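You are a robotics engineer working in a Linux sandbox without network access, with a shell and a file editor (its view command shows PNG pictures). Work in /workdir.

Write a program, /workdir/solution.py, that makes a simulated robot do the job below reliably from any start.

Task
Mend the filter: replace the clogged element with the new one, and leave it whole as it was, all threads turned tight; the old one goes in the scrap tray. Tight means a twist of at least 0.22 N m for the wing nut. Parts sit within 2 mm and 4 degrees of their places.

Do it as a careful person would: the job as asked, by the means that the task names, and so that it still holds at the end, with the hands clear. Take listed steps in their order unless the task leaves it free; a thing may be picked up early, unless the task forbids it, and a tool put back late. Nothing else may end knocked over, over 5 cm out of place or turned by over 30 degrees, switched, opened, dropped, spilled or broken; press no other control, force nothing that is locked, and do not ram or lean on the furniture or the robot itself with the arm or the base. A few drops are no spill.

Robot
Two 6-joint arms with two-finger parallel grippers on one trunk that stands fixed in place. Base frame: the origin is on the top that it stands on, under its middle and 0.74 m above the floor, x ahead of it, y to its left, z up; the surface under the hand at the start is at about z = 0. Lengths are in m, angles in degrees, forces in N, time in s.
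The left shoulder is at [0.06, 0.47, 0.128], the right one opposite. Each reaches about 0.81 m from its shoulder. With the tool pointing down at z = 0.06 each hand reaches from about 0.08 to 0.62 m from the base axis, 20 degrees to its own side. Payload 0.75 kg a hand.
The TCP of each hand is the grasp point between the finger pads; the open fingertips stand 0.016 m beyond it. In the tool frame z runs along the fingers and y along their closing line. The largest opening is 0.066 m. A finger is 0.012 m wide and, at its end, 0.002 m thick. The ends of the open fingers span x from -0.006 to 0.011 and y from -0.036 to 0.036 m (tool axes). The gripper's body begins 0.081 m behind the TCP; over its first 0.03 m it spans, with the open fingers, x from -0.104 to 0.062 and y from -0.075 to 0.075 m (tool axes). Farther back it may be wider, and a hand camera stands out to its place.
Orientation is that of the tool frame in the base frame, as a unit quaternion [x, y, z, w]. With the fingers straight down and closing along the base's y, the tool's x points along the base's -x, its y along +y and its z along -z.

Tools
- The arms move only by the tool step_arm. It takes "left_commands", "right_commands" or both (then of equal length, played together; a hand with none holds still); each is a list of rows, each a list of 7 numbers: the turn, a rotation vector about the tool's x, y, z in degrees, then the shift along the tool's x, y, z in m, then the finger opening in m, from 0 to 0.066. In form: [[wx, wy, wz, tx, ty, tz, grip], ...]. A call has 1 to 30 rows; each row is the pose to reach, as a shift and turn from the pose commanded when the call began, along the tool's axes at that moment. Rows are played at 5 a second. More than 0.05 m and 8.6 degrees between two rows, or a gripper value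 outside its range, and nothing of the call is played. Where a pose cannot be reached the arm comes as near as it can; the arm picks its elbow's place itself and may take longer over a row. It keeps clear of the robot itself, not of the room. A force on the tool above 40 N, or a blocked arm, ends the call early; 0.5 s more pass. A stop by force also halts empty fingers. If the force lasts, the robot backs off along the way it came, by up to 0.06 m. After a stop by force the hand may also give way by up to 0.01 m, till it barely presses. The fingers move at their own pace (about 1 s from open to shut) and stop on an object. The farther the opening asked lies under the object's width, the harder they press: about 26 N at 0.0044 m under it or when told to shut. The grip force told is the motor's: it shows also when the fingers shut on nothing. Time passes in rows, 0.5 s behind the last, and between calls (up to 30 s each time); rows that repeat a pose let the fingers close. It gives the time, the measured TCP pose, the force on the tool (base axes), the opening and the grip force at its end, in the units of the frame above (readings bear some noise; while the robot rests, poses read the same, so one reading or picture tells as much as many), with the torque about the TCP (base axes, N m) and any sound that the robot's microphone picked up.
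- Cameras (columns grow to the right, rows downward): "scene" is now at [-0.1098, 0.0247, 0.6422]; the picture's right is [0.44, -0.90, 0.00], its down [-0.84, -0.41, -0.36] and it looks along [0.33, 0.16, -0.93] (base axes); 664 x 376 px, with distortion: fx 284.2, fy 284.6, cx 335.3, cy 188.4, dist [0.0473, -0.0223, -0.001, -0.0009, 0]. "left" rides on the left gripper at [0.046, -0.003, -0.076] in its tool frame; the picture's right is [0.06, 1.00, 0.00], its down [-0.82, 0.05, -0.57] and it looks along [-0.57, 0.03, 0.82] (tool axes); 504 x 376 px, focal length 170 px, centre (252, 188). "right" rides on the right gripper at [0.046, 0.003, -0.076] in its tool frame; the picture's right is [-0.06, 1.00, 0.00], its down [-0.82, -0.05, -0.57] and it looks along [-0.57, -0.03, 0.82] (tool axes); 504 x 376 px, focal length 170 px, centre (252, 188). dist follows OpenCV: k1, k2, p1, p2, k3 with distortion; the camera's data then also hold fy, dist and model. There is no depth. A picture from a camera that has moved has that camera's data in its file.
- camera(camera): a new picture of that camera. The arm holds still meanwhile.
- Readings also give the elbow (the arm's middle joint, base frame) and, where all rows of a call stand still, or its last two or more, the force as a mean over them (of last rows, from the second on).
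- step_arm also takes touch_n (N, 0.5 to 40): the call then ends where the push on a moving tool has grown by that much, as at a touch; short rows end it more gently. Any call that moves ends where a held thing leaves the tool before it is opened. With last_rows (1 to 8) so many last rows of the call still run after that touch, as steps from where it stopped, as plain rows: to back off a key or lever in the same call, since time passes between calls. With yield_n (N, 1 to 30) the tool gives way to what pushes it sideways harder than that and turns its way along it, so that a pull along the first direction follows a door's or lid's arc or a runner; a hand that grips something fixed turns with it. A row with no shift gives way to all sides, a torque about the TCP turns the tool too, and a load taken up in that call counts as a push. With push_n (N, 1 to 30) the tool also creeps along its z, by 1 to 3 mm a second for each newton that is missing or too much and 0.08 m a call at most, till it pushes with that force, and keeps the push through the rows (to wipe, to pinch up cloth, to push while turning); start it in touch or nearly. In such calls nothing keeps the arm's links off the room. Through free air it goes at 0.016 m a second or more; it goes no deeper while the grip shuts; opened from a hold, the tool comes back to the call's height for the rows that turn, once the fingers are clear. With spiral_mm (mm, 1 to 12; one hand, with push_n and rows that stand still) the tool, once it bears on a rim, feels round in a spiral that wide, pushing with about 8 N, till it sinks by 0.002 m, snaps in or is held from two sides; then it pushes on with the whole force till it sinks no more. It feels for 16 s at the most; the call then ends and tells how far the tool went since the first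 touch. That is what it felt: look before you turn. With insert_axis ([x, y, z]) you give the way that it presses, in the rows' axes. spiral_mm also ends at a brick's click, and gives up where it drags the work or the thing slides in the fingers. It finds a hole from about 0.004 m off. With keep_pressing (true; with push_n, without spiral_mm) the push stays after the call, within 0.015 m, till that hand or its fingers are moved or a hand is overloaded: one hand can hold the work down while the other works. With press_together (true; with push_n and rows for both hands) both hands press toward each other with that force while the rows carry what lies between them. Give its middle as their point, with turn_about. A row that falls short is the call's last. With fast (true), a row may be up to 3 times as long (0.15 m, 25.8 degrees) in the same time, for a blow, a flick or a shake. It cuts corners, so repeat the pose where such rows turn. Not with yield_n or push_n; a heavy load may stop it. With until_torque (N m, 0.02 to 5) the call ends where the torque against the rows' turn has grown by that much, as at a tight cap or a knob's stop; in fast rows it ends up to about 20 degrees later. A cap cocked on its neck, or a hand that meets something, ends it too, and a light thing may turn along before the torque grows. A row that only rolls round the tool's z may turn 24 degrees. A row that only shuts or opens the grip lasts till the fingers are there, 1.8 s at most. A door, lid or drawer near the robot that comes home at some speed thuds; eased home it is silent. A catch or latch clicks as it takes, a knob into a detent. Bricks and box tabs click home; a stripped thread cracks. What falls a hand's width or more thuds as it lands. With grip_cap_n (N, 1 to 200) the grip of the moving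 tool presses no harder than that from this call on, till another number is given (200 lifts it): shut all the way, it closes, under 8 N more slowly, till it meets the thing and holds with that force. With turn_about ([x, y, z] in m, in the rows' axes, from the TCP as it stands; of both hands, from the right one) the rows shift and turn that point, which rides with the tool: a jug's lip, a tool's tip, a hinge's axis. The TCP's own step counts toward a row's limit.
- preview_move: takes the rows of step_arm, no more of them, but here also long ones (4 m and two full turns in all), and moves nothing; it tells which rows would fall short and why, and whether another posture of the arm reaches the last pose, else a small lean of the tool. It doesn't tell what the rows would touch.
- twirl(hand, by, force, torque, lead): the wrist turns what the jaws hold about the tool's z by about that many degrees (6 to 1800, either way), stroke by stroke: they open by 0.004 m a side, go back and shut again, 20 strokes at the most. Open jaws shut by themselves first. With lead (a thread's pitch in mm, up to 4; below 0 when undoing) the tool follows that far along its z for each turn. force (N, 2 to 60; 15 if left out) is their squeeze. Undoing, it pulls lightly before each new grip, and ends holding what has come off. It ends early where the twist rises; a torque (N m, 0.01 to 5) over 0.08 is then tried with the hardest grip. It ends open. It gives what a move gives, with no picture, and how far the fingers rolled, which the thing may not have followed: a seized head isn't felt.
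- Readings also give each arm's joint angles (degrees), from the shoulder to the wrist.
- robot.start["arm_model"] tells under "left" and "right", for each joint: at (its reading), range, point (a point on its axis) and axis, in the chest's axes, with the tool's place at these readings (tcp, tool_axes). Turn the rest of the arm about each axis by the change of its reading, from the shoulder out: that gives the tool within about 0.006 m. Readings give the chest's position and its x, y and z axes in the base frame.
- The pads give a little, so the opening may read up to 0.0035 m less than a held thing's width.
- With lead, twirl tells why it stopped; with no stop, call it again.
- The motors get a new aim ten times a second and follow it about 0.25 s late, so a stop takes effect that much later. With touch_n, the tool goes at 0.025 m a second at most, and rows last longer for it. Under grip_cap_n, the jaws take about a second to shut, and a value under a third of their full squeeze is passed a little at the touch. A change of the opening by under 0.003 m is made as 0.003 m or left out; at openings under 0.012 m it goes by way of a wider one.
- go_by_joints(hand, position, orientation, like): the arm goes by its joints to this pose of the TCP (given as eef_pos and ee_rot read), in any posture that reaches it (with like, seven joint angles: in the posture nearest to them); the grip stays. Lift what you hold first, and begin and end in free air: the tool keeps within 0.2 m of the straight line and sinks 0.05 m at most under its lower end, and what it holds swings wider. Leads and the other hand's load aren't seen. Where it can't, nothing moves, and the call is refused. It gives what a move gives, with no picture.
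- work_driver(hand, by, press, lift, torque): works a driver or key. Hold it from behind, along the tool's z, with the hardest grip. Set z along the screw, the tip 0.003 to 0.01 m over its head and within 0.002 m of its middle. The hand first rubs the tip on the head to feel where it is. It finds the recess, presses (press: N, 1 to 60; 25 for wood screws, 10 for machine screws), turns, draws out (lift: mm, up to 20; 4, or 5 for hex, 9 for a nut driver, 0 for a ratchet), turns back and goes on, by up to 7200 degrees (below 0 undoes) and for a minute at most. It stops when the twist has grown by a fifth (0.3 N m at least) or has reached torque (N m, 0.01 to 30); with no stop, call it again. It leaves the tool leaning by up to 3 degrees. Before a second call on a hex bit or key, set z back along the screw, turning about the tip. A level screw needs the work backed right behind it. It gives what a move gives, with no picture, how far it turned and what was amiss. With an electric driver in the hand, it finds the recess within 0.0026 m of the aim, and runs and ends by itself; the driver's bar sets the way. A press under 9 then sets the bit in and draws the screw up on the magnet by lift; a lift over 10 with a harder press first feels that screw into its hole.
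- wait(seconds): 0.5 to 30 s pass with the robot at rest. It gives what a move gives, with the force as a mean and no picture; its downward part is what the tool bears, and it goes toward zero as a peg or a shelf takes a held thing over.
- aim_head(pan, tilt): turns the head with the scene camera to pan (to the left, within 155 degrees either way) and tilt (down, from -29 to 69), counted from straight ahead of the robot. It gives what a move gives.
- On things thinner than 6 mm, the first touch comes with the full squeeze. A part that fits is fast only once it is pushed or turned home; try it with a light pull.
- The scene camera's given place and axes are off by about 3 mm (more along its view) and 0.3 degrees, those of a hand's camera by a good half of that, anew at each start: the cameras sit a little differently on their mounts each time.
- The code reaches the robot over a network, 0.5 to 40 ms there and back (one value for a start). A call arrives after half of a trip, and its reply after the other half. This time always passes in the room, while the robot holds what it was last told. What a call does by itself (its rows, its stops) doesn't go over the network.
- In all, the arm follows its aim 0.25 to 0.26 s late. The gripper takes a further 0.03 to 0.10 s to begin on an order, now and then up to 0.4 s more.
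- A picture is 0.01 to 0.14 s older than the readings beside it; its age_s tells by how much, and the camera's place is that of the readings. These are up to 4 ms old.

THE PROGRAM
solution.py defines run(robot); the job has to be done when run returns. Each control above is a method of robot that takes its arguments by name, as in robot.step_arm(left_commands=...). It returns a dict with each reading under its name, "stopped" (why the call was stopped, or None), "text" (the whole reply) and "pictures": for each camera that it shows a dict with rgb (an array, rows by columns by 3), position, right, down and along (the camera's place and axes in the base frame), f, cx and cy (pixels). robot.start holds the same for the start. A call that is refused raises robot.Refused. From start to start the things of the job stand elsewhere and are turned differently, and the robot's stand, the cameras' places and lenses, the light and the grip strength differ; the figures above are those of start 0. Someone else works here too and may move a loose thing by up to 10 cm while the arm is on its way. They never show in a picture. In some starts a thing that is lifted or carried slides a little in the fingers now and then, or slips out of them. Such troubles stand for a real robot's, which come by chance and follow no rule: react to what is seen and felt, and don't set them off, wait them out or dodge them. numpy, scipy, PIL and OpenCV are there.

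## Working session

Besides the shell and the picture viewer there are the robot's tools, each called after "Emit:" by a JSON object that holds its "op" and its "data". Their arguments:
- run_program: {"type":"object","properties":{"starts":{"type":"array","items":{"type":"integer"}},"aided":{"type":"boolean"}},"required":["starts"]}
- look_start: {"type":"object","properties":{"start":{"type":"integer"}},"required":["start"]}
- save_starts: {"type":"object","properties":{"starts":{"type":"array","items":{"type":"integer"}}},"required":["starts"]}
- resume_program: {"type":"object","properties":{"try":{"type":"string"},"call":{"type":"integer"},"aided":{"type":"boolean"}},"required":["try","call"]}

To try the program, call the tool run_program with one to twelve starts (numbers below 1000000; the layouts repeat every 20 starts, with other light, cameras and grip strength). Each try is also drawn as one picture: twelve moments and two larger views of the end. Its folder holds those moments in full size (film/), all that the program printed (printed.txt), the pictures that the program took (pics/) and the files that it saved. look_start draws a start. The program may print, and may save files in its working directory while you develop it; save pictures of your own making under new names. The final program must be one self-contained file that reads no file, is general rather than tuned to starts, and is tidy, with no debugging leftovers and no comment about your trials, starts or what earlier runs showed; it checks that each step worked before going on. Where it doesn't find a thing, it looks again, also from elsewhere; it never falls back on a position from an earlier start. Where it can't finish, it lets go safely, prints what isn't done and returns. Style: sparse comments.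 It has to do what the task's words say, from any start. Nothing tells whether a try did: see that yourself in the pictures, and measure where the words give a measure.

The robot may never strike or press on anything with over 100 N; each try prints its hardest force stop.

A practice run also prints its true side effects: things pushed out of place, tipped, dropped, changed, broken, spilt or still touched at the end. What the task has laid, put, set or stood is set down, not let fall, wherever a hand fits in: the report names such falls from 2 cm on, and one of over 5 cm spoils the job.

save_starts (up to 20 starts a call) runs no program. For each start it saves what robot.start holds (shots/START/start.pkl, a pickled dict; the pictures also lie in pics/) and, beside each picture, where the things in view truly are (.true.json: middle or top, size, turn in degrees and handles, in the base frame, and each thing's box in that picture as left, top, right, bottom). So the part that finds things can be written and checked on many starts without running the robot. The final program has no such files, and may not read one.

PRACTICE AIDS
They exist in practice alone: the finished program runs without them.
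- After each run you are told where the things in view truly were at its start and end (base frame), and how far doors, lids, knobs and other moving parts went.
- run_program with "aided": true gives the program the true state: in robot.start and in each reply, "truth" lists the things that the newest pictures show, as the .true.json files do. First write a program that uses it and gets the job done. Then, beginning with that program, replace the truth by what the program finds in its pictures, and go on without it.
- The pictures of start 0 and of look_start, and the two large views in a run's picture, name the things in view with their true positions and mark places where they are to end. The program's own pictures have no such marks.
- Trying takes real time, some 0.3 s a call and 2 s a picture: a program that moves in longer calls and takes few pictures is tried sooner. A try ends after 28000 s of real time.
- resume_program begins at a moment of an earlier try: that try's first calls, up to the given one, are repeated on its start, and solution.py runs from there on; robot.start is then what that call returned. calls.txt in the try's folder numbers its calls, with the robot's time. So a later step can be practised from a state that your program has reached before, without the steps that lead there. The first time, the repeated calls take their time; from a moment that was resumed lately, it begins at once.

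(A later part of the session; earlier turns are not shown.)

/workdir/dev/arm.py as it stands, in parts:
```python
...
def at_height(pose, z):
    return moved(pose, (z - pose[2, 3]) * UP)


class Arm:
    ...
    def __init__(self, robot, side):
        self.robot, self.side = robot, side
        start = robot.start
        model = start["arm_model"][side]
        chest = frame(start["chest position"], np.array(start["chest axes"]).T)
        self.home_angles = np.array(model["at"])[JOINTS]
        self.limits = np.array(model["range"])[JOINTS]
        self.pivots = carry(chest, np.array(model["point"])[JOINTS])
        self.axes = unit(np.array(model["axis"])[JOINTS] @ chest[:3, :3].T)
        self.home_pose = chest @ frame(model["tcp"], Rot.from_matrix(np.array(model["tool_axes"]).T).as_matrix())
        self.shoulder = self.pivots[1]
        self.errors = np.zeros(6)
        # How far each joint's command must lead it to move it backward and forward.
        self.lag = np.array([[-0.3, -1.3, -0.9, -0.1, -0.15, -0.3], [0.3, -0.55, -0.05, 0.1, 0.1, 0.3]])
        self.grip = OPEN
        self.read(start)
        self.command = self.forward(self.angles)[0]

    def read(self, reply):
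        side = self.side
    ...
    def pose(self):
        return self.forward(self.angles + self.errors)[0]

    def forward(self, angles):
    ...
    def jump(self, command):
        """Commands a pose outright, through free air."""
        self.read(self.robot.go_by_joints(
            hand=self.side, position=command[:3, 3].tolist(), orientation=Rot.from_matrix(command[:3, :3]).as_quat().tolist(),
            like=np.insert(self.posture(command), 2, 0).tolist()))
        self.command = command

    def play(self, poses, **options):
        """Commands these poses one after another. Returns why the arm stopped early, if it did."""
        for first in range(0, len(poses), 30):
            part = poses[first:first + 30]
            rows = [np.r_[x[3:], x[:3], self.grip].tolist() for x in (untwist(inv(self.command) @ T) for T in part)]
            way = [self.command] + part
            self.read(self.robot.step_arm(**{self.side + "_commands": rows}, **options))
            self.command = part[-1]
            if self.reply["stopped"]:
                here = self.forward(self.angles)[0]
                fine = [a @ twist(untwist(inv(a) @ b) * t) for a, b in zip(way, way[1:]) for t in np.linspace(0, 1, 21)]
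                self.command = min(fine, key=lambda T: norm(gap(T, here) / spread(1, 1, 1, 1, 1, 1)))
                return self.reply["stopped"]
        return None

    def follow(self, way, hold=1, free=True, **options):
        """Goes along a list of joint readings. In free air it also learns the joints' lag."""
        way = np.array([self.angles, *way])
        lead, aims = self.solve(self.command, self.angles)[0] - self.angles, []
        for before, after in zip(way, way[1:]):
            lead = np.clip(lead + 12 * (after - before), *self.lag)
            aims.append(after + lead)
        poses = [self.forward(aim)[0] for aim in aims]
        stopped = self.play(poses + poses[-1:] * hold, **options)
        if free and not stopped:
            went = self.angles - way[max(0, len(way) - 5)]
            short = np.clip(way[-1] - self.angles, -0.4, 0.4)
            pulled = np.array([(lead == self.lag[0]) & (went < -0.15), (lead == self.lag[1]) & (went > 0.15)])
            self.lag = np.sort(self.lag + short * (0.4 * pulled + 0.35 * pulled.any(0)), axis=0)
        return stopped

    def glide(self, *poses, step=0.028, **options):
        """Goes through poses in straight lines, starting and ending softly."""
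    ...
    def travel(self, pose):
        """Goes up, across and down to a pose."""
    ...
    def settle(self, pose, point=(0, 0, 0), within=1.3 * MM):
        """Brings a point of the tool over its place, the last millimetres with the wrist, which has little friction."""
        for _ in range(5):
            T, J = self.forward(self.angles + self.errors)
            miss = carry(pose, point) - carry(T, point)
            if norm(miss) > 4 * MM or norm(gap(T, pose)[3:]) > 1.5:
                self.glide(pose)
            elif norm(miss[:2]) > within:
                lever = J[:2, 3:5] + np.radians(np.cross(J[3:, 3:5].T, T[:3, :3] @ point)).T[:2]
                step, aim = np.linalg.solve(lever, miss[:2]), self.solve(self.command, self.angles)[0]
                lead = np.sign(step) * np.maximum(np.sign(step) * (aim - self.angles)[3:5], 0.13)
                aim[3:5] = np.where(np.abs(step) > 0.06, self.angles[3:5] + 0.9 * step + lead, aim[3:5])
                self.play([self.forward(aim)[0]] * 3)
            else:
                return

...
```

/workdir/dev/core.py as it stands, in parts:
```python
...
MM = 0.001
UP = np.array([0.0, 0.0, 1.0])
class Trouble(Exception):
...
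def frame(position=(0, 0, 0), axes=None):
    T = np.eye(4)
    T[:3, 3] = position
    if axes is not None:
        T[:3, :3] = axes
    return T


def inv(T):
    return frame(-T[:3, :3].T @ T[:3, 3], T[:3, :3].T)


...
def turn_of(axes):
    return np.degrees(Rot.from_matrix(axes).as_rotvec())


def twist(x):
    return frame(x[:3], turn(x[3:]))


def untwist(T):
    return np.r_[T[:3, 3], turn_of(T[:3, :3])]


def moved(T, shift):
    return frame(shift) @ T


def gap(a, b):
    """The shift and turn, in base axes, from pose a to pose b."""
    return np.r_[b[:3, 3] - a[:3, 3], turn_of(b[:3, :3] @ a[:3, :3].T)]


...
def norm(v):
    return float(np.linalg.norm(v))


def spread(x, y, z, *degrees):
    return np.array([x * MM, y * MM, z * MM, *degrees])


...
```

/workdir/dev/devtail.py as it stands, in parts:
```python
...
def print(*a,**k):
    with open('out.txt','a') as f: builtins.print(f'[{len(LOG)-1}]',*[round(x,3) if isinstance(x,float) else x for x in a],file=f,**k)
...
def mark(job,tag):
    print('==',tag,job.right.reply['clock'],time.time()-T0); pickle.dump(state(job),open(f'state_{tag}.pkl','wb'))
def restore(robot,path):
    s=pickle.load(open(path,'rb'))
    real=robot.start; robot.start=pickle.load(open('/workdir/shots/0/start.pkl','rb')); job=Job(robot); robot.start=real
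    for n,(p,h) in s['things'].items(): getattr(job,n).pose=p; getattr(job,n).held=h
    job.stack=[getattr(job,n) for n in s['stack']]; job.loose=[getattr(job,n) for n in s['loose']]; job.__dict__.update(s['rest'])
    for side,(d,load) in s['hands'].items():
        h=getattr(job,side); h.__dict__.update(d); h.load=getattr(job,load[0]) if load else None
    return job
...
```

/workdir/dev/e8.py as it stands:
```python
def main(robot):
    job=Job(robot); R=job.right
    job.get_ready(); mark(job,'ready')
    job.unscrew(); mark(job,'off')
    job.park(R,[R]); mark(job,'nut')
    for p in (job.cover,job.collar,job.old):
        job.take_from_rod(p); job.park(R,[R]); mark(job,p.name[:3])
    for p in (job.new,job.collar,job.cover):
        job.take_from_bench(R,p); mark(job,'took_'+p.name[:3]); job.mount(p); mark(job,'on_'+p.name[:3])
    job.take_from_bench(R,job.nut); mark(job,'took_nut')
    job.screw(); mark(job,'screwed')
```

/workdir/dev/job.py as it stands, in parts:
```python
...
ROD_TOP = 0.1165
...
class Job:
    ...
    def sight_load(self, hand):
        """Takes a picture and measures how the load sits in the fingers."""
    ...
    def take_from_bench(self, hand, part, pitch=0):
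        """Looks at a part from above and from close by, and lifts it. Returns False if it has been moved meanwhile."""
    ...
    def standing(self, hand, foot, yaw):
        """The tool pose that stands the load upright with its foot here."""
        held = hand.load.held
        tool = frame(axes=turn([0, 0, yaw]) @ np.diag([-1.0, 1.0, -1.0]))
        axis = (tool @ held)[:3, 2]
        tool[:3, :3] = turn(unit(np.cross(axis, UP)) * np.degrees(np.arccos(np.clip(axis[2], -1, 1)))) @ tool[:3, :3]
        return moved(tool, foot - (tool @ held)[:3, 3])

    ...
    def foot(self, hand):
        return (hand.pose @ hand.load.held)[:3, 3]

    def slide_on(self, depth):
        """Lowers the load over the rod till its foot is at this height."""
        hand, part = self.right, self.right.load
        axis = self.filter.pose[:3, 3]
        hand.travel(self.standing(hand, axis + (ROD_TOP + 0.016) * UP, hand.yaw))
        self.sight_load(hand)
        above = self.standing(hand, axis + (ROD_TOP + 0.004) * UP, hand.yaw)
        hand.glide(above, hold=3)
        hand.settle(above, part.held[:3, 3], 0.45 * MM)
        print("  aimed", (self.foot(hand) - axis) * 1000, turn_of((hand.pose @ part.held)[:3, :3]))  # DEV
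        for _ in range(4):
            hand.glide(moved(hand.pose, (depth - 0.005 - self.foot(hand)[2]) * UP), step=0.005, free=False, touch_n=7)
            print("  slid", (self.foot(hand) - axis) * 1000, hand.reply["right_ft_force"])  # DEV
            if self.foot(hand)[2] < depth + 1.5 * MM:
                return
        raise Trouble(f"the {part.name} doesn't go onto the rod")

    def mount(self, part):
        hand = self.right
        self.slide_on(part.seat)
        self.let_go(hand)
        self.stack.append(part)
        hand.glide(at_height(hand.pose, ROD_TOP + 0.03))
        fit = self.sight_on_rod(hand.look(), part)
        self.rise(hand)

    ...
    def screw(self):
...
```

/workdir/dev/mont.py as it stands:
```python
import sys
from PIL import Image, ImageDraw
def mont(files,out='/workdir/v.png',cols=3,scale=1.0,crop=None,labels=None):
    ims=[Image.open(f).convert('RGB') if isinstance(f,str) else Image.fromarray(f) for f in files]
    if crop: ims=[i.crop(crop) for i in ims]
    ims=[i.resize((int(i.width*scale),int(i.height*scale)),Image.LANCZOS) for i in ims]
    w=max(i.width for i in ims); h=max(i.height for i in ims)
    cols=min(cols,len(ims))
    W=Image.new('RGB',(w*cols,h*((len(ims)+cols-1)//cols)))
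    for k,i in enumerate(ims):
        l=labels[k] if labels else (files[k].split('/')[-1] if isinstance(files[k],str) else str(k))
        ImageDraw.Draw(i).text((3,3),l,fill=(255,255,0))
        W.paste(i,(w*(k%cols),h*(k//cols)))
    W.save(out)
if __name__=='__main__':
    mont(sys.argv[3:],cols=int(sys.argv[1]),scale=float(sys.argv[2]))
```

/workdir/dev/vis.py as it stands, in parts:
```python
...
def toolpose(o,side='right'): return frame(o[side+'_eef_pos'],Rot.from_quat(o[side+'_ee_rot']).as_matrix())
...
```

View /workdir/start0/pics/000_scene.png

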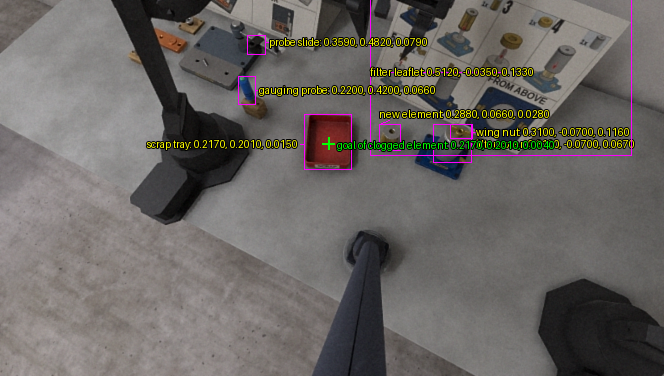

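```bash
cd /workdir && sed -n '1,6p;186,204p' runs/011_start1/calls.txt; ./py - <<'E'
import pickle
L=pickle.load(open('runs/011_start1/log.pkl','rb'))
for i in (191,200,201,202,203): print(i,L[i][0],L[i][1]['text'][:900],'\n')
E
```

```text
1 2.3 s go_by_joints
2 4.0 s go_by_joints
3 5.1 s aim_head
4 5.1 s camera
5 11.8 s step_arm
6 11.8 s camera
186 313.1 s camera
187 315.0 s step_arm
188 315.1 s camera
189 317.7 s step_arm
190 319.2 s step_arm
191 321.7 s step_arm
192 324.5 s step_arm
193 324.6 s camera
194 326.7 s step_arm
195 327.9 s step_arm
196 329.0 s step_arm
197 330.2 s step_arm
198 331.3 s step_arm
199 332.9 s step_arm
200 334.0 s step_arm
201 339.3 s step_arm
202 340.8 s step_arm
203 342.8 s step_arm
191 step_arm clock: 321.7
left_eef_pos: [0.2797, 0.4701, 0.2961]
left_ee_rot: [-0.001, 1.0, 0.0, -0.008]
left_ft_force: [-0.4, 0.2, 0.1]
left_ft_torque: [0.01, 0.0, 0.01]
left_gripper_width: 0.066
left_finger_force: 0.0
left_joint angles: [-0.1, -24.2, 0.0, 100.7, 0.0, 104.4, -0.1]
left_elbow: [-0.0091, 0.4699, 0.4259]
right_eef_pos: [0.3557, -0.2836, 0.2089]
right_ee_rot: [-0.705, 0.709, 0.014, -0.004]
right_ft_force: [0.1, 0.1, -6.0]
right_ft_torque: [0.13, -0.07, 0.07]
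right_gripper_width: 0.0552
right_finger_force: 33.1
right_joint angles: [31.4, -1.3, 0.0, 95.2, 1.4, 86.8, -58.4]
right_elbow: [0.105, -0.4421, 0.429]
right joints allow a turn about the tool's z of: [230.0, -110.0]
chest position: [0.0, -0.0, 0.1281]
chest axes: [[1.0, 0.0, 0.0], [0.0, 1.0, 0.0], [0.0, 0.0, 1.0]]
head pan, tilt: [0.0, 65.1] 

200 step_arm clock: 334.0
left_eef_pos: [0.2797, 0.4701, 0.2961]
left_ee_rot: [-0.001, 1.0, 0.0, -0.008]
left_ft_force: [-0.7, -0.5, -0.6]
left_ft_torque: [0.0, -0.03, 0.01]
left_gripper_width: 0.066
left_finger_force: 0.1
left_joint angles: [-0.1, -24.2, 0.0, 100.7, 0.0, 104.4, -0.1]
left_elbow: [-0.0091, 0.4699, 0.4259]
right_eef_pos: [0.3598, -0.1222, 0.1886]
right_ee_rot: [-0.705, 0.71, 0.011, -0.001]
right_ft_force: [6.1, 6.2, 2.0]
right_ft_torque: [-0.03, 0.09, 0.07]
right_gripper_width: 0.0552
right_finger_force: 33.0
right_joint angles: [48.7, 20.1, 0.0, 70.1, 1.3, 89.9, -41.0]
right_elbow: [0.1651, -0.35, 0.389]
right joints allow a turn about the tool's z of: [210.0, -130.0]
chest position: [0.0, -0.0, 0.1281]
chest axes: [[1.0, 0.0, 0.0], [0.0, 1.0, 0.0], [0.0, 0.0, 1.0]]
head pan, tilt: [0.0, 65.1]
stopped in row 2 (right hand): the force on the tool changed by as much as was asked; the c 

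201 step_arm clock: 339.3
left_eef_pos: [0.2797, 0.4701, 0.2961]
left_ee_rot: [-0.001, 1.0, 0.0, -0.008]
left_ft_force: [0.3, -0.2, 0.1]
left_ft_torque: [-0.03, 0.0, -0.03]
left_gripper_width: 0.066
left_finger_force: 0.1
left_joint angles: [-0.1, -24.2, 0.0, 100.7, 0.0, 104.4, -0.1]
left_elbow: [-0.0091, 0.4699, 0.4259]
right_eef_pos: [0.3593, -0.1215, 0.1048]
right_ee_rot: [-0.703, 0.711, 0.011, 0.001]
right_ft_force: [1.5, 1.8, 1.7]
right_ft_torque: [-0.08, 0.09, 0.05]
right_gripper_width: 0.0552
right_finger_force: 33.1
right_joint angles: [48.8, 22.4, 0.0, 82.8, 1.3, 74.6, -41.0]
right_elbow: [0.1709, -0.3431, 0.3831]
right joints allow a turn about the tool's z of: [210.0, -130.0]
chest position: [0.0, -0.0, 0.1281]
chest axes: [[1.0, 0.0, 0.0], [0.0, 1.0, 0.0], [0.0, 0.0, 1.0]]
head pan, tilt: [0.0, 65.1] 

202 step_arm clock: 340.8
left_eef_pos: [0.2797, 0.4701, 0.2961]
left_ee_rot: [-0.001, 1.0, 0.0, -0.008]
left_ft_force: [-0.4, -0.1, -0.7]
left_ft_torque: [0.01, -0.04, 0.01]
left_gripper_width: 0.066
left_finger_force: 0.0
left_joint angles: [-0.1, -24.2, 0.0, 100.7, 0.0, 104.4, -0.1]
left_elbow: [-0.0091, 0.4699, 0.4259]
right_eef_pos: [0.3589, -0.1219, 0.1044]
right_ee_rot: [-0.703, 0.711, 0.011, 0.0]
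right_ft_force: [3.8, 4.0, 0.5]
right_ft_torque: [0.0, 0.09, 0.02]
right_gripper_width: 0.0552
right_finger_force: 32.6
right_joint angles: [48.8, 22.4, 0.0, 82.9, 1.3, 74.8, -41.0]
right_elbow: [0.1709, -0.3431, 0.3831]
right joints allow a turn about the tool's z of: [210.0, -130.0]
chest position: [0.0, -0.0, 0.1281]
chest axes: [[1.0, 0.0, 0.0], [0.0, 1.0, 0.0], [0.0, 0.0, 1.0]]
head pan, tilt: [0.0, 65.1]
stopped in row 4 (right hand): the force on the tool changed by as much as was asked; the c 

203 step_arm clock: 342.8
left_eef_pos: [0.2797, 0.4701, 0.2961]
left_ee_rot: [-0.001, 1.0, 0.0, -0.008]
left_ft_force: [-0.2, -0.3, -0.5]
left_ft_torque: [-0.02, 0.03, 0.04]
left_gripper_width: 0.066
left_finger_force: 0.2
left_joint angles: [-0.1, -24.2, 0.0, 100.7, 0.0, 104.4, -0.1]
left_elbow: [-0.0091, 0.4699, 0.4259]
right_eef_pos: [0.3588, -0.1224, 0.1007]
right_ee_rot: [-0.703, 0.711, 0.011, 0.001]
right_ft_force: [3.7, 3.7, 1.8]
right_ft_torque: [-0.06, 0.1, 0.06]
right_gripper_width: 0.0552
right_finger_force: 33.1
right_joint angles: [48.8, 22.4, 0.0, 83.6, 1.3, 73.8, -41.0]
right_elbow: [0.1709, -0.3431, 0.3831]
right joints allow a turn about the tool's z of: [210.0, -130.0]
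chest position: [0.0, -0.0, 0.1281]
chest axes: [[1.0, 0.0, 0.0], [0.0, 1.0, 0.0], [0.0, 0.0, 1.0]]
head pan, tilt: [0.0, 65.1] 
```

```bash
cd /workdir && ./py - <<'E'
from vis import *
L=pickle.load(open('runs/011_start1/log.pkl','rb'))
print(L[200][1]['text'][850:]); print(L[200][1].keys())
for i in range(194,204):
    o=L[i][1]; r=np.array(o['args']['right_commands']); print(i,len(r),r[-1][:6]*[1,1,1,1000,1000,1000],np.array(o['right_eef_pos'])*1000,o['right_ft_force'],o['stopped'] and o['stopped'][:20])
print(np.array(L[200][1]['args']['right_commands'])[:5,3:6]*1000)
print(np.array(L[202][1]['args']['right_commands'])[:,3:6]*1000)
E
```

```text
on the tool changed by as much as was asked; the commanded pose now lies on the row's line, as far along as the tool got
dict_keys(['stopped', 'text', 'clock', 'left_eef_pos', 'left_ee_rot', 'left_ft_force', 'left_ft_torque', 'left_gripper_width', 'left_finger_force', 'left_joint angles', 'left_elbow', 'right_eef_pos', 'right_ee_rot', 'right_ft_force', 'right_ft_torque', 'right_gripper_width', 'right_finger_force', 'right_joint angles', 'right_elbow', "right joints allow a turn about the tool's z of", 'chest position', 'chest axes', 'head pan, tilt', 'stopped in row 2 (right hand)', 'truth', 'pictures', 'args'])
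194 7 [-0.6   0.74  0.32  0.54 -0.94 19.57] [ 359.8 -122.1  190.2] [2.2, 0.5, 3.0] None
195 3 [-0.25  0.28  0.    0.99  0.86 -0.  ] [ 359.4 -123.8  189.1] [0.6, -1.3, 1.1] None
196 3 [ 0.16 -0.53  0.   -1.86 -0.57 -0.01] [ 359.2 -123.2  187.7] [-2.7, -2.6, -1.3] None
197 3 [ 0.04 -0.14  0.   -0.5  -0.12 -0.  ] [ 359.1 -123.1  187.6] [-1.9, -3.8, -1.2] None
198 3 [ 0.08 -0.1  -0.   -0.34 -0.29 -0.  ] [ 360.1 -121.3  187.2] [2.0, 1.9, 2.1] None
199 5 [  1.03  -0.73  -0.29   0.56  -0.41 -12.67] [ 359.1 -122.8  189.4] [-2.1, -3.0, -5.7] None
200 24 [ -1.34   1.5    0.95   5.25   1.08 109.36] [ 359.8 -122.2  188.6] [6.1, 6.2, 2.0] stopped in row 2 (ri
201 23 [ 0.04  0.27  0.48  0.75 -3.1  89.99] [ 359.3 -121.5  104.8] [1.5, 1.8, 1.7] None
202 7 [ 0.12 -0.2  -0.08  0.21  0.37  0.01] [ 358.9 -121.9  104.4] [3.8, 4.0, 0.5] stopped in row 4 (ri
203 7 [-0.07  0.09  0.03  0.5   0.27  5.82] [ 358.8 -122.4  100.7] [3.7, 3.7, 1.8] None
[[ 2.33  1.8   8.24]
 [ 2.33  1.69 12.33]
 [ 2.29  1.43 19.76]
 [ 2.3   1.21 27.4 ]
 [ 2.46  1.21 31.96]]
[[  0.09   0.6  -10.16]
 [  0.11   0.56  -8.31]
 [  0.15   0.5   -5.54]
 [  0.18   0.44  -2.77]
 [  0.2    0.39  -0.92]
 [  0.21   0.37   0.01]
 [  0.21   0.37   0.01]]
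```

```bash
cd /workdir && cat > dev/stops.py <<'E'
from vis import *
import sys
for run in sys.argv[1:]:
    L=pickle.load(open(run+'/log.pkl','rb'))
    cmd=None; alt=None; prev=None; pend=False
    for i,(n,o) in enumerate(L):
        if n=='go_by_joints' and o['args']['hand']=='right':
            new=frame(o['args']['position'],Rot.from_quat(o['args']['orientation']).as_matrix())
            if pend: print('   jump',i,'cmd-meas',gap(toolpose(o),new)[:3]*1000,'moved',gap(prev,toolpose(o))[:3]*1000)
            cmd=new; pend=False
        elif n=='step_arm' and 'right_commands' in o['args'] and cmd is not None:
            rows=np.array(o['args']['right_commands'])
            way=[cmd]+[cmd@twist(np.r_[r[3:6],r[:3]]) for r in rows]
            here=toolpose(o)
            if o['stopped']:
                fine=[a@twist(untwist(inv(a)@b)*t) for a,b in zip(way,way[1:]) for t in np.linspace(0,1,21)]
                sp=spread(1,1,1,1,1,1)
                h1=min(fine,key=lambda T:norm(gap(T,here)/sp))
                h2=min(fine,key=lambda T:norm((gap(cmd,T)-gap(prev,here))/sp))
                print(i,o['stopped'][:22],len(rows),'start off',gap(prev,cmd)[:3]*1000,'H1-meas',gap(here,h1)[:3]*1000,'H2-meas',gap(here,h2)[:3]*1000,o['right_ft_force'])
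                cmd=h1; pend=True
            else:
                cmd=way[-1]
                if pend: print('   step',i,'cmd-meas',gap(here,cmd)[:3]*1000,'moved',gap(prev,here)[:3]*1000,o['right_ft_force'])
        if 'right_eef_pos' in o: prev=toolpose(o)
E
./py dev/stops.py runs/011_start1 runs/010_start4 | cut -c1-190 | head -90
```

```text
33 stopped in row 5 (righ 8 start off [ 0.09  2.67 20.78] H1-meas [ 0.66  3.67 18.31] H2-meas [ 0.09  2.67 20.78] [5.1, 5.6, 7.0]
   step 34 cmd-meas [ 0.69  3.7  17.51] moved [0. 0. 0.] [3.2, 3.2, 6.6]
   step 35 cmd-meas [-1.21  0.9  17.41] moved [1.9 2.8 0.1] [2.9, 3.7, 1.3]
   step 36 cmd-meas [-0.3   2.13 18.53] moved [ 1.1  1.4 -1.3] [-1.3, -1.4, -0.9]
   step 37 cmd-meas [ 4.53  0.67 16.52] moved [-3.7 -4.4 -3.5] [-7.3, -6.7, -1.4]
   step 38 cmd-meas [ 3.7   0.34 24.85] moved [-0.1 -0.7  0.1] [-2.0, -1.3, -4.1]
   step 39 cmd-meas [ 2.9  -0.24 24.51] moved [ 0.1 -0.2  0.3] [0.1, 1.7, -2.8]
   step 40 cmd-meas [ 3.    0.16 24.21] moved [-0.1 -0.4  0.3] [-0.1, 1.7, -2.8]
   step 41 cmd-meas [ 2.17  0.79 24.11] moved [0.1 0.  0.1] [1.8, 3.3, -1.3]
   step 42 cmd-meas [ 1.3   2.76 23.21] moved [-0.6 -0.7  0.9] [-3.2, -4.3, -3.5]
   step 44 cmd-meas [ 0.66  2.11 19.26] moved [0.3 0.3 0.3] [-0.5, -1.5, -1.3]
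   step 45 cmd-meas [ 1.03  2.31 19.46] moved [5.2 4.9 0.1] [-0.4, -0.8, -1.0]
   step 46 cmd-meas [ 3.28  0.59 17.56] moved [-4.1 -3.4 -2.8] [-5.3, -5.9, -2.1]
   step 47 cmd-meas [ 3.83  1.04 24.55] moved [-1.5 -1.4  0.4] [-2.6, -1.4, -3.9]
   step 48 cmd-meas [ 3.94  1.14 24.44] moved [2.3 1.7 0.2] [-1.8, -1.9, -4.3]
   step 49 cmd-meas [ 2.83  0.25 25.62] moved [-0.4 -0.4  0.3] [2.4, 1.4, -3.4]
   step 50 cmd-meas [ 3.33  0.65 24.22] moved [-0.5 -0.4  1.4] [1.5, 3.9, 0.3]
   step 51 cmd-meas [ 1.77 -2.03 27.16] moved [0.4 1.6 0.6] [-2.2, -1.0, -10.2]
   step 52 cmd-meas [ 2.56 -0.34 21.79] moved [-0.1  0.   0. ] [-5.8, -3.9, -0.9]
   step 53 cmd-meas [ 2.46 -0.34 21.79] moved [0.1 0.  0. ] [-1.4, -0.9, -0.1]
   step 54 cmd-meas [ 2.67  0.36 21.38] moved [-0.3 -0.7  0.4] [-1.2, -0.9, -2.1]
   step 55 cmd-meas [-2.47  0.38 20.33] moved [ 0.  -0.2 -2.4] [6.4, 6.9, -0.3]
   step 56 cmd-meas [ 0.74  3.65 26.51] moved [-1.6 -1.4  0.2] [1.0, -1.4, -2.7]
   step 57 cmd-meas [ 0.07  3.34 25.58] moved [1.9 1.7 1. ] [2.8, 3.7, -2.5]
   step 58 cmd-meas [ 0.47  3.24 25.38] moved [-0.4  0.1  0.2] [0.9, -0.1, 1.0]
   step 59 cmd-meas [-0.68  3.28 28.27] moved [ 0.2 -0.8  0.6] [-1.3, -2.2, -7.2]
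   step 60 cmd-meas [-0.48  2.77 22.85] moved [0.  0.1 0. ] [0.4, -0.7, -1.4]
   step 61 cmd-meas [ 0.42  3.67 22.65] moved [-0.9 -0.9  0.2] [-1.5, -1.5, -3.2]
   step 62 cmd-meas [-0.01  2.57 21.83] moved [0.1 0.8 0.8] [0.3, 1.8, -1.7]
   step 63 cmd-meas [ 3.15  0.86 24.4 ] moved [0.7 0.4 0.3] [-1.4, 0.4, -4.7]
   step 64 cmd-meas [ 3.05  0.36 24.2 ] moved [0.1 0.5 0.2] [-0.3, 0.8, -1.2]
   step 65 cmd-meas [ 2.93  0.86 27.88] moved [-0.4 -1.   1. ] [-1.8, -1.3, -5.8]
   step 66 cmd-meas [ 2.65  0.11 22.84] moved [0. 0. 0.] [2.6, 3.2, -0.5]
   step 67 cmd-meas [ 2.55  0.21 22.84] moved [ 0.1 -0.1  0. ] [-0.5, -1.7, -0.3]
   step 68 cmd-meas [ 2.97  0.6  22.44] moved [-0.5 -0.4  0.4] [1.7, 2.7, -1.1]
   step 70 cmd-meas [ 2.67  0.3  22.34] moved [0.3 0.3 0.1] [-0.2, 0.9, 0.1]
   step 71 cmd-meas [ 1.97 -1.54 27.75] moved [0.3 1.5 1.1] [0.3, 3.0, -6.7]
   step 72 cmd-meas [ 2.65 -0.03 22.88] moved [0. 0. 0.] [3.3, 4.8, -0.2]
   step 73 cmd-meas [ 2.35  0.17 22.78] moved [ 0.3 -0.2  0.1] [3.0, 3.7, -0.5]
   step 74 cmd-meas [ 2.16  0.61 21.93] moved [ 0.3 -0.6  0.7] [2.5, 2.9, -1.0]
   step 75 cmd-meas [ 2.66  0.21 21.83] moved [-0.5  0.4  0.1] [2.8, 3.1, 0.1]
   step 76 cmd-meas [ 2.41  0.54 28.09] moved [-0.2 -0.7  0.8] [0.3, 1.6, -7.6]
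   step 77 cmd-meas [ 2.17  0.25 22.96] moved [ 0.   0.  -0.1] [4.1, 6.2, 0.6]
   step 78 cmd-meas [ 1.77  0.35 22.86] moved [ 0.4 -0.1  0.1] [4.1, 5.0, -0.3]
   step 79 cmd-meas [ 1.7   0.37 22.34] moved [ 0.4 -0.1  0.3] [1.7, 2.6, -0.3]
   step 80 cmd-meas [ 2.1  -0.63 22.14] moved [-0.4  1.   0.2] [3.5, 3.9, -0.2]
   step 81 cmd-meas [ 2.45  0.66 27.8 ] moved [-0.4 -0.8  1.1] [-1.5, -0.8, -10.2]
   step 82 cmd-meas [ 2.07  0.21 22.86] moved [0. 0. 0.] [4.6, 5.2, -1.4]
   step 83 cmd-meas [ 2.57  0.51 22.66] moved [-0.5 -0.3  0.2] [-0.7, 1.1, -1.5]
   step 84 cmd-meas [ 2.24  0.08 21.92] moved [0.2 0.5 0.4] [3.1, 4.5, -0.8]
   step 86 cmd-meas [ 2.53  1.07 20.5 ] moved [-0.4 -0.8  0.4] [-2.6, -3.2, -2.9]
   step 87 cmd-meas [ 1.84 -1.71 19.23] moved [ 0.8  0.3 -4.9] [6.1, 7.9, 1.7]
   step 88 cmd-meas [ 2.29 -1.64 21.61] moved [ 3.4  3.6 -2.2] [7.4, 9.4, 1.6]
   step 89 cmd-meas [ 3.08  1.53 25.97] moved [-2.7 -3.5  1.3] [-1.5, -2.1, -4.1]
   step 90 cmd-meas [ 3.78  1.03 24.07] moved [-0.7  0.5  1.9] [-4.5, -5.0, -2.8]
   step 91 cmd-meas [ 2.7   0.69 28.83] moved [0.1 0.2 1.7] [-2.4, -1.0, -6.6]
   step 92 cmd-meas [ 3.02  1.04 24.53] moved [0. 0. 0.] [-4.4, -4.7, -3.7]
   step 93 cmd-meas [ 2.92  1.44 23.33] moved [ 0.1 -0.4  1.2] [-1.6, -3.0, -2.2]
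   step 94 cmd-meas [ 3.02  1.66 22.73] moved [-0.2 -0.2  0.6] [-3.3, -4.1, -3.1]
   step 95 cmd-meas [ 3.02  1.56 22.53] moved [0.  0.1 0.2] [-2.4, -3.0, -0.7]
   step 96 cmd-meas [ 2.75  1.09 26.63] moved [-0.2 -0.3  3.9] [-1.6, -0.2, -4.3]
   step 97 cmd-meas [ 2.42  1.27 27.23] moved [-0.4 -1.   9.3] [-1.1, -1.3, -4.9]
   step 98 cmd-meas [ 0.77 -0.01 22.86] moved [-0.8 -1.9 59.8] [-4.1, -5.4, -5.7]
   jump 99 cmd-meas [ 0.97  0.29 13.86] moved [-0.2 -0.3  9. ]
103 stopped in row 14 (rig 15 start off [0.16 1.04 1.13] H1-meas [-0.57  1.13  0.03] H2-meas [-0.54  1.16  1.08] [0.4, 2.6, 1.5]
   step 104 cmd-meas [-0.37  0.83  0.03] moved [-0.2  0.3  0. ] [-0.3, 0.1, -0.1]
   step 105 cmd-meas [-1.45  1.45  6.39] moved [ -1.2  -1.1 202.5] [-1.0, -1.2, -5.9]
   jump 106 cmd-meas [-1.45  0.95  6.19] moved [0.  0.5 0.2]
116 stopped in row 11 (rig 13 start off [ 1.28 -0.82  2.72] H1-meas [-0.37  1.66  0.04] H2-meas [-0.36  1.63  2.81] [2.2, 1.3, 1.3]
   step 117 cmd-meas [ 1.43  2.56 -0.16] moved [-1.8 -0.9  0.2] [0.8, -0.1, -0.3]
   step 118 cmd-meas [0.39 2.   7.72] moved [ -1.7   0.3 147.9] [-0.2, -1.3, -4.5]
   jump 119 cmd-meas [-1.71  0.9   7.62] moved [2.1 1.1 0.1]
129 stopped in row 11 (rig 12 start off [0.07 1.46 4.52] H1-meas [ 3.36  0.41 -0.03] H2-meas [3.34 0.56 4.5 ] [1.5, 4.4, 0.5]
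   step 130 cmd-meas [ 3.36  0.31 -0.03] moved [0.  0.1 0. ] [0.5, 2.8, -0.9]
   step 131 cmd-meas [ 1.46  1.5  -0.08] moved [  0.6  -2.3 203. ] [-4.3, -10.9, -6.3]
   jump 132 cmd-meas [ 1.36 -0.9   4.02] moved [ 0.1  2.4 -4.1]
142 stopped in row 11 (rig 13 start off [-0.3   0.32 -0.05] H1-meas [-0.15  1.29 -0.02] H2-meas [-0.15  1.29 -0.02] [1.5, 1.3, -0.3]
   step 143 cmd-meas [0.55 3.99 0.08] moved [-0.7 -2.7 -0.1] [-0.5, -4.1, -0.4]
   step 144 cmd-meas [-0.04  2.27  4.69] moved [ -1.1  -1.1 161.2] [0.1, -1.0, -5.1]
   jump 145 cmd-meas [-0.34  0.97  4.69] moved [0.3 1.3 0. ]
161 stopped in row 21 (rig 22 start off [0.41 3.17 7.55] H1-meas [0.21 1.78 0.06] H2-meas [0.11 1.71 7.52] [4.0, 3.8, 2.4]
   step 162 cmd-meas [0.21 1.78 0.06] moved [0. 0. 0.] [-0.7, -0.5, -0.7]
   step 163 cmd-meas [0.62 4.03 9.84] moved [ 0.  -0.8 68.8] [-1.4, -0.8, -3.7]
   step 165 cmd-meas [ 1.39  3.11 -1.49] moved [-1.7 -2.1 67.1] [-7.9, -9.3, -5.4]
   jump 166 cmd-meas [-0.81  0.81  4.41] moved [ 2.2  2.3 -5.9]
179 stopped in row 11 (rig 11 start off [ 2.16 -0.72  6.48] H1-meas [ 2.16 -1.11  0.8 ] H2-meas [ 2.08 -1.17  6.38] [0.4, 0.2, -0.6]
   step 180 cmd-meas [ 2.06 -1.01  0.8 ] moved [ 0.1 -0.1  0. ] [0.5, 0.4, 0.2]
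   step 181 cmd-meas [ 2.45  0.53 10.13] moved [ 0.  -0.2 46.1] [-0.2, -1.3, -5.1]
   step 183 cmd-meas [1.84 0.34 4.57] moved [-0.6 -1.1 59. ] [-5.0, -5.3, -5.3]
   jump 184 cmd-meas [1.84 0.34 6.07] moved [ 0.   0.  -1.5]
```

```bash
cd /workdir && sed -i 's/cmd=None; alt=None; prev=None; pend=False/cmd=None; alt=None; prev=None; pend=True/; s/cmd=new; pend=False/cmd=new/' dev/stops.py && sed -i "s/print('   step',i,/print('   step',i,len(rows),rows[-1][6],round(rows[-1][2]),/" dev/stops.py && ./py dev/stops.py runs/011_start1 | cut -c1-190 | head -32;  ./py dev/stops.py runs/010_start4 | cut -c1-190 | head -70
```

```text
   jump 2 cmd-meas [-1.4 -1.2  2.3] moved [   7.5 -244.4  -23.7]
   step 5 16 0.066 -75 cmd-meas [-1.22  1.33  2.25] moved [ 62.3 225.  -95.6] [2.3, 1.1, 2.6]
   step 8 14 0.066 61 cmd-meas [-1.15  1.27  4.35] moved [-108.5  104.2  -13.1] [-0.1, -2.2, 0.2]
   step 10 11 0.066 5 cmd-meas [ 0.99 -1.34  7.93] moved [127.7  23.6   2.7] [3.9, 5.1, 3.8]
   step 12 18 0.066 -81 cmd-meas [-1.21  1.64  4.87] moved [ -1.2   1.  -21.3] [2.7, 2.4, 3.0]
   step 14 5 0.066 0 cmd-meas [ 0.78 -1.33 15.13] moved [ -1.   -7.  -19.3] [8.2, 8.7, 2.5]
   step 16 10 0.058 -180 cmd-meas [ 1.   -0.83 14.04] moved [-0.2 -0.4 -0.8] [7.0, 8.1, 1.4]
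   step 17 7 0.058 -1 cmd-meas [-1.41  1.69  3.93] moved [ -1.2   0.2 -20.4] [2.1, 0.3, 3.8]
   step 19 1 0.0 0 cmd-meas [-1.61  1.29  4.33] moved [ 0.2  0.4 -0.4] [2.8, 1.5, 6.0]
   step 20 10 0.0 180 cmd-meas [ 0.34  3.07 21.88] moved [0.1 0.5 0.9] [-3.3, -2.6, -15.1]
   step 21 1 0.0 0 cmd-meas [ 0.77  3.53 16.78] moved [0. 0. 0.] [-0.7, -0.9, -5.7]
   step 22 1 0.058 0 cmd-meas [ 0.87  3.33 15.98] moved [-0.1  0.2  0.8] [1.5, 0.3, -2.0]
   step 23 10 0.058 -180 cmd-meas [ 0.38  3.01 15.58] moved [0.4 0.3 0.4] [2.6, 2.3, -0.8]
   step 25 1 0.0 0 cmd-meas [ 0.88  2.81 15.38] moved [-0.5  0.2  0.2] [4.2, 4.0, 0.6]
   step 26 10 0.0 180 cmd-meas [ 0.94  4.73 21.91] moved [ 0.1 -1.8  0.9] [-3.6, -5.7, -12.2]
   step 27 1 0.0 0 cmd-meas [ 0.25  3.86 16.86] moved [ 0.   0.  -0.1] [2.2, 1.9, -3.5]
   step 28 1 0.058 0 cmd-meas [-0.05  3.46 16.56] moved [0.3 0.4 0.3] [4.8, 5.7, -1.3]
   step 29 10 0.058 -180 cmd-meas [ 0.91  3.43 15.73] moved [-0.7  0.4  0.5] [0.7, 0.2, -2.3]
   step 30 5 0.058 0 cmd-meas [-0.77  2.11  5.85] moved [-0.4 -0.6 -4.6] [0.5, -0.4, 0.9]
   step 31 1 0.0 0 cmd-meas [-1.57  2.61  6.15] moved [ 0.8 -0.5 -0.3] [-3.0, -3.7, 0.2]
   step 32 10 0.0 180 cmd-meas [ 0.09  2.67 20.78] moved [0.  1.4 2.7] [-2.1, -1.8, -15.6]
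33 stopped in row 5 (righ 8 start off [ 0.09  2.67 20.78] H1-meas [ 0.66  3.67 18.31] H2-meas [ 0.09  2.67 20.78] [5.1, 5.6, 7.0]
   step 34 1 0.0 0 cmd-meas [ 0.69  3.7  17.51] moved [0. 0. 0.] [3.2, 3.2, 6.6]
   step 35 1 0.058 0 cmd-meas [-1.21  0.9  17.41] moved [1.9 2.8 0.1] [2.9, 3.7, 1.3]
   step 36 10 0.058 -179 cmd-meas [-0.3   2.13 18.53] moved [ 1.1  1.4 -1.3] [-1.3, -1.4, -0.9]
   step 37 5 0.058 0 cmd-meas [ 4.53  0.67 16.52] moved [-3.7 -4.4 -3.5] [-7.3, -6.7, -1.4]
   step 38 5 0.058 0 cmd-meas [ 3.7   0.34 24.85] moved [-0.1 -0.7  0.1] [-2.0, -1.3, -4.1]
   step 39 5 0.058 0 cmd-meas [ 2.9  -0.24 24.51] moved [ 0.1 -0.2  0.3] [0.1, 1.7, -2.8]
   step 40 5 0.058 0 cmd-meas [ 3.    0.16 24.21] moved [-0.1 -0.4  0.3] [-0.1, 1.7, -2.8]
   step 41 5 0.058 0 cmd-meas [ 2.17  0.79 24.11] moved [0.1 0.  0.1] [1.8, 3.3, -1.3]
   step 42 5 0.058 0 cmd-meas [ 1.3   2.76 23.21] moved [-0.6 -0.7  0.9] [-3.2, -4.3, -3.5]
   step 44 2 0.058 6 cmd-meas [ 0.66  2.11 19.26] moved [0.3 0.3 0.3] [-0.5, -1.5, -1.3]
   jump 2 cmd-meas [-1.7 -1.6  2.6] moved [ -33.  -192.4  -30.4]
   step 5 17 0.066 -76 cmd-meas [0.21 0.86 1.1 ] moved [  7.7 166.7 -95.1] [1.5, 0.1, 2.5]
   step 8 15 0.066 61 cmd-meas [-1.2   1.11  1.46] moved [-108.   103.1  -11.5] [1.0, 1.3, 3.2]
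   step 10 11 0.066 16 cmd-meas [ 0.96 -0.39  1.95] moved [127.   24.8  -0.7] [1.3, 1.0, 2.6]
   step 12 20 0.066 -91 cmd-meas [-0.76  0.72  2.52] moved [-1.5  2.3 -4.5] [0.8, 0.9, 4.4]
   step 14 6 0.058 0 cmd-meas [-0.37  1.58  3.73] moved [  4.7   6.2 -23.7] [0.0, -1.6, 1.1]
   step 17 12 0.058 -180 cmd-meas [0.38 1.74 5.28] moved [-0.4  0.3 -0.5] [-1.3, -2.4, 0.0]
   step 18 9 0.058 0 cmd-meas [1.46 0.12 2.96] moved [  2.1  -0.5 -37. ] [0.2, 1.0, 3.3]
   step 19 3 0.058 0 cmd-meas [1.04 0.34 4.11] moved [-0.8 -0.8 -1. ] [0.8, 2.1, 3.2]
   step 20 3 0.058 0 cmd-meas [2.29 1.74 5.59] moved [ 0.3  0.5 -1. ] [-3.3, -3.7, 0.5]
   step 21 3 0.058 0 cmd-meas [1.47 1.33 5.66] moved [ 0.3  0.3 -0.1] [-0.5, -0.2, 1.0]
   step 22 3 0.058 0 cmd-meas [1.38 1.16 5.76] moved [ 0.   0.  -0.1] [0.0, -0.3, 0.7]
   step 23 3 0.058 0 cmd-meas [1.27 1.11 5.85] moved [ 0.  -0.1 -0.1] [-0.1, -0.3, 2.3]
   step 25 6 0.058 0 cmd-meas [ 0.68  3.6  13.54] moved [-2.6  0.8  1.5] [2.8, 2.0, -2.7]
   step 26 2 0.0 0 cmd-meas [ 0.18  3.7  13.34] moved [ 0.5 -0.1  0.2] [3.7, 2.8, 0.3]
   step 27 12 0.0 180 cmd-meas [ 1.84  7.2  18.52] moved [ 0.2 -2.9  1.1] [-1.8, -4.2, -7.4]
   step 28 5 0.058 0 cmd-meas [ 1.07  2.43 12.4 ] moved [0.6 2.  2.1] [2.8, 2.0, -2.1]
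   step 29 12 0.058 -180 cmd-meas [ 0.33  1.89 11.68] moved [0.4 0.8 0.7] [4.3, 6.0, -0.9]
   step 31 6 0.058 0 cmd-meas [ 1.18 -0.01 10.2 ] moved [-1.2 -0.3 -2.1] [5.8, 7.2, 1.3]
   step 32 3 0.058 0 cmd-meas [ 0.58  0.02 10.46] moved [-0.2 -0.3 -0.3] [4.5, 6.8, -0.5]
   step 33 3 0.058 0 cmd-meas [ 1.02 -0.11 10.45] moved [-0.7  0.5  0. ] [2.5, 4.8, 0.0]
   step 34 2 0.0 0 cmd-meas [ 0.12 -0.11 10.75] moved [ 0.9  0.  -0.3] [3.3, 4.3, -0.1]
   step 35 12 0.0 180 cmd-meas [ 2.67  5.97 19.02] moved [ 0.2 -2.6  0.8] [1.1, 0.6, -5.9]
   step 36 5 0.058 0 cmd-meas [ 0.62  3.81 12.4 ] moved [0.8 0.6 2.3] [2.3, 0.8, -1.8]
   step 37 12 0.058 -179 cmd-meas [ 0.95  2.04 11.59] moved [-0.5  1.5  0.8] [4.0, 4.8, -1.0]
   step 39 6 0.058 0 cmd-meas [1.18 3.98 6.89] moved [-1.2  1.4 -1.3] [-2.9, -4.9, -0.1]
   step 40 3 0.058 0 cmd-meas [1.2  3.13 7.1 ] moved [-0.1  0.2  0. ] [-2.1, -2.8, -0.5]
   step 41 3 0.058 0 cmd-meas [1.27 2.86 7.11] moved [0.  0.1 0. ] [-1.3, -3.2, -0.3]
   step 42 3 0.058 0 cmd-meas [1.26 2.76 7.11] moved [0. 0. 0.] [-0.1, -1.1, -0.2]
   step 43 3 0.058 0 cmd-meas [1.26 2.66 7.11] moved [0.  0.1 0. ] [-0.8, -0.7, 0.3]
   step 44 3 0.058 0 cmd-meas [1.25 2.57 7.11] moved [0. 0. 0.] [-0.3, -0.7, 0.1]
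   step 45 2 0.0 0 cmd-meas [0.45 4.07 7.41] moved [ 0.8 -1.5 -0.3] [-1.8, -4.8, -0.5]
   step 46 12 0.0 180 cmd-meas [ 0.76  6.71 18.39] moved [ 0.  -2.3  0.6] [1.3, 1.0, -5.9]
   step 47 5 0.058 0 cmd-meas [ 1.28  3.27 12.06] moved [-0.8  1.2  1.8] [0.8, 0.6, -1.8]
   step 48 12 0.058 -180 cmd-meas [ 0.51  2.3  11.75] moved [0.6 0.7 0.3] [1.9, 1.0, -1.9]
   step 50 6 0.058 0 cmd-meas [1.8  0.04 4.39] moved [-0.8  0.2 -4.6] [0.9, 2.4, 2.3]
   step 51 2 0.0 0 cmd-meas [0.4  0.64 4.89] moved [ 1.4 -0.6 -0.5] [-0.1, -1.0, 2.0]
   step 52 12 0.0 180 cmd-meas [ 2.86  4.21 18.51] moved [-0.3 -0.9  1.2] [-1.0, -2.4, -14.1]
   step 53 5 0.058 0 cmd-meas [ 1.29  3.25 12.45] moved [0.9 0.2 2.2] [1.6, 0.5, -2.2]
   step 54 12 0.058 -180 cmd-meas [ 1.2   2.23 11.73] moved [-0.1  0.7  0.7] [1.4, 2.0, -1.7]
   step 56 6 0.058 0 cmd-meas [1.65 4.51 7.95] moved [-1.7  0.9 -1.6] [-4.7, -6.6, -1.6]
   step 57 2 0.0 0 cmd-meas [0.45 4.41 7.75] moved [1.2 0.1 0.2] [-3.2, -5.8, 0.9]
   step 58 12 0.0 180 cmd-meas [ 1.15  6.97 18.72] moved [-0.3 -2.4  0.8] [-1.7, -3.7, -9.1]
   step 59 5 0.058 0 cmd-meas [ 0.    1.63 11.9 ] moved [0.7 2.9 2.5] [4.0, 5.1, -0.3]
   step 60 12 0.058 -180 cmd-meas [ 0.05  1.75 11.53] moved [0.3 0.3 0.4] [3.2, 3.7, 0.0]
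   step 62 6 0.058 0 cmd-meas [ 1.51 -0.71 10.52] moved [-1.4 -0.1 -2.9] [5.1, 8.3, 0.5]
   step 63 3 0.058 0 cmd-meas [ 1.47 -1.21 10.66] moved [ 0.1 -0.3  0. ] [4.4, 7.5, -0.3]
   step 64 3 0.058 0 cmd-meas [ 0.7  -0.25 10.62] moved [ 0.  -0.2  0. ] [4.8, 6.6, -0.3]
   step 65 2 0.0 0 cmd-meas [ 0.5  -0.15 10.72] moved [ 0.2 -0.1 -0.1] [4.6, 6.3, 0.2]
   step 66 12 0.0 180 cmd-meas [ 2.44  5.23 18.48] moved [ 0.2 -2.6  0.9] [-1.6, -1.5, -11.3]
   step 67 5 0.058 0 cmd-meas [ 1.92  3.62 12.45] moved [-0.7  0.   1.8] [-1.1, -2.8, -3.2]
   step 68 12 0.058 -180 cmd-meas [ 0.98  2.   11.8 ] moved [0.2 0.6 0.6] [2.5, 3.3, -1.8]
   step 70 6 0.058 0 cmd-meas [-0.91  1.37  2.55] moved [ 0.9  0.8 -1.6] [1.8, 0.2, 3.4]
   step 71 3 0.058 0 cmd-meas [-1.42  2.28  4.42] moved [-1.5  0.1 -0.4] [-0.9, -3.0, 1.8]
   step 72 2 0.0 0 cmd-meas [-2.22  1.28  4.52] moved [ 0.8  1.  -0.1] [3.4, 1.7, 2.9]
   step 73 12 0.0 180 cmd-meas [-0.12  7.19 18.32] moved [ 0.5 -2.9  0.8] [-1.4, -4.1, -13.2]
   step 74 5 0.058 0 cmd-meas [ 0.84  2.99 12.01] moved [-0.9  1.5  2. ] [-0.2, 0.1, -1.6]
   step 75 12 0.058 -180 cmd-meas [ 0.58  2.8  11.59] moved [ 0.  -0.2  0.4] [2.1, 2.4, -2.1]
   step 77 6 0.058 0 cmd-meas [-0.64  1.8   3.06] moved [-0.6  1.2 -3.1] [0.8, 0.5, 2.6]
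   step 78 2 0.0 0 cmd-meas [-1.74  1.2   3.16] moved [ 1.1  0.6 -0.1] [3.1, 3.0, 6.7]
   step 79 12 0.0 180 cmd-meas [ 0.42  7.31 18.07] moved [ 0.2 -3.   0.7] [0.0, -2.0, -11.6]
   step 80 5 0.058 0 cmd-meas [ 1.55  3.19 11.53] moved [-1.3  1.5  2.1] [-1.6, -1.0, -3.2]
   step 81 12 0.058 -180 cmd-meas [ 1.19  2.37 11.18] moved [-0.3 -0.1  0.3] [1.0, 0.0, -2.9]
   step 83 3 0.058 4 cmd-meas [ 1.07  2.48 10.87] moved [ 0.  -0.2  0.3] [1.8, 0.7, -1.6]
   step 84 6 0.058 0 cmd-meas [ 0.95 -0.06  3.01] moved [ 0.9  1.  -3.7] [-0.2, 1.8, 3.6]
   step 85 2 0.0 0 cmd-meas [0.25 0.24 4.21] moved [ 0.7 -0.3 -1.2] [1.2, 1.7, 3.3]
   step 86 12 0.0 180 cmd-meas [ 2.48  3.84 18.06] moved [-0.1 -1.   0.6] [1.5, 1.3, -11.1]
   step 87 5 0.058 0 cmd-meas [ 2.65  3.09 12.07] moved [-0.8  0.   1.5] [-2.8, -1.6, -4.0]
   step 88 12 0.058 -180 cmd-meas [ 2.12  2.15 11.53] moved [-0.1  0.1  0.5] [1.5, 1.8, -1.1]
   step 90 3 0.058 0 cmd-meas [ 1.2   1.55 11.59] moved [1.7 1.9 0. ] [2.2, 2.9, -0.9]
```

```bash
cd /workdir && python3 - <<'E'
import re
p='dev/arm.py'; s=open(p).read()
s=s.replace('''        self.command = self.forward(self.angles)[0]

    def read''','''        self.command, self.command_known = self.forward(self.angles)[0], False

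    def read''')
s=s.replace('''        self.command = command

    def play''','''        self.command, self.command_known = command, True

    def play''')
s=s.replace('''            if self.reply["stopped"]:
                here = self.forward(self.angles)[0]
                fine = [a @ twist(untwist(inv(a) @ b) * t) for a, b in zip(way, way[1:]) for t in np.linspace(0, 1, 21)]
                self.command = min(fine, key=lambda T: norm(gap(T, here) / spread(1, 1, 1, 1, 1, 1)))
                return self.reply["stopped"]
''','''            if self.reply["stopped"] or "push_n" in options:
                # The robot has moved the command to about where the arm rests without pressing.
                rest = self.forward(self.angles + self.lag.mean(0))[0]
                fine = [a @ twist(untwist(inv(a) @ b) * t) for a, b in zip(way, way[1:]) for t in np.linspace(0, 1, 21)]
                nearest = min(fine, key=lambda T: norm(gap(T, rest) / spread(1, 1, 1, 1, 1, 1)))
                self.command = rest if "push_n" in options else nearest if "until_torque" in options else at_height(nearest, rest[2, 3])
                self.command_known = False
                return self.reply["stopped"]
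''')
s=s.replace("if free and not stopped:","if free and self.command_known:")
s=s.replace("if norm(miss) > 4 * MM or norm","if max(norm(miss[:2]), abs(miss[2])) > 4 * MM or norm")
open(p,'w').write(s)
p='dev/job.py'; s=open(p).read()
a=s.index('    def slide_on'); b=s.index('    def mount')
s=s[:a]+'''    def lower(self, depth):
        """Lowers the load till its foot is at this height. Returns whether it got there."""
        hand = self.right
        for beyond in (0.004, 0.007, 0.01):
            hand.glide(moved(hand.pose, (depth - beyond - self.foot(hand)[2]) * UP), step=0.005, free=False, touch_n=14)
            print("  lowered", (self.foot(hand) - self.filter.pose[:3, 3]) * 1000, hand.reply["right_ft_force"])  # DEV
            if self.foot(hand)[2] < depth + 1.2 * MM:
                return True
        return False

    def slide_on(self, *depths):
        """Puts the load over the rod and lowers its foot to these heights in turn, feeling for the hole where it catches."""
        hand, part = self.right, self.right.load
        axis = self.filter.pose[:3, 3]
        hand.travel(self.standing(hand, axis + (ROD_TOP + 0.02) * UP, hand.yaw))
        self.sight_load(hand)
        above = self.standing(hand, axis + (ROD_TOP + 0.007) * UP, hand.yaw)
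        hand.glide(above, hold=3)
        hand.settle(above, part.held[:3, 3], (0.45 if part is self.nut else 0.8) * MM)
        print("  aimed", (self.foot(hand) - axis) * 1000, turn_of((hand.pose @ part.held)[:3, :3]))  # DEV
        for depth in depths:
            if not self.lower(depth):
                hand.play([hand.command] * 3, push_n=8, spiral_mm=4)
                print("  spiral", (self.foot(hand) - axis) * 1000, hand.reply["text"][-300:])  # DEV
                if self.foot(hand)[2] > depth + 1.2 * MM and not self.lower(depth):
                    raise Trouble(f"the {part.name} doesn't go onto the rod")

'''+s[b:]
s=s.replace("self.slide_on(part.seat)","self.slide_on(0.044 if part is self.cover else ROD_TOP - 0.005, part.seat)")
open(p,'w').write(s)
open('dev/e9.py','w').write('''def main(robot):
    job=restore(robot,'/workdir/runs/011_start1/state_took_cov.pkl'); R=job.right
    for h in (job.left,R): h.command_known=True; h.read(robot.start)
    job.mount(job.cover); mark(job,'on_cov')
    job.take_from_bench(R,job.nut); mark(job,'took_nut')
    job.screw(); mark(job,'screwed')
''')
E
./mk e9
```

```text
(no output)
```

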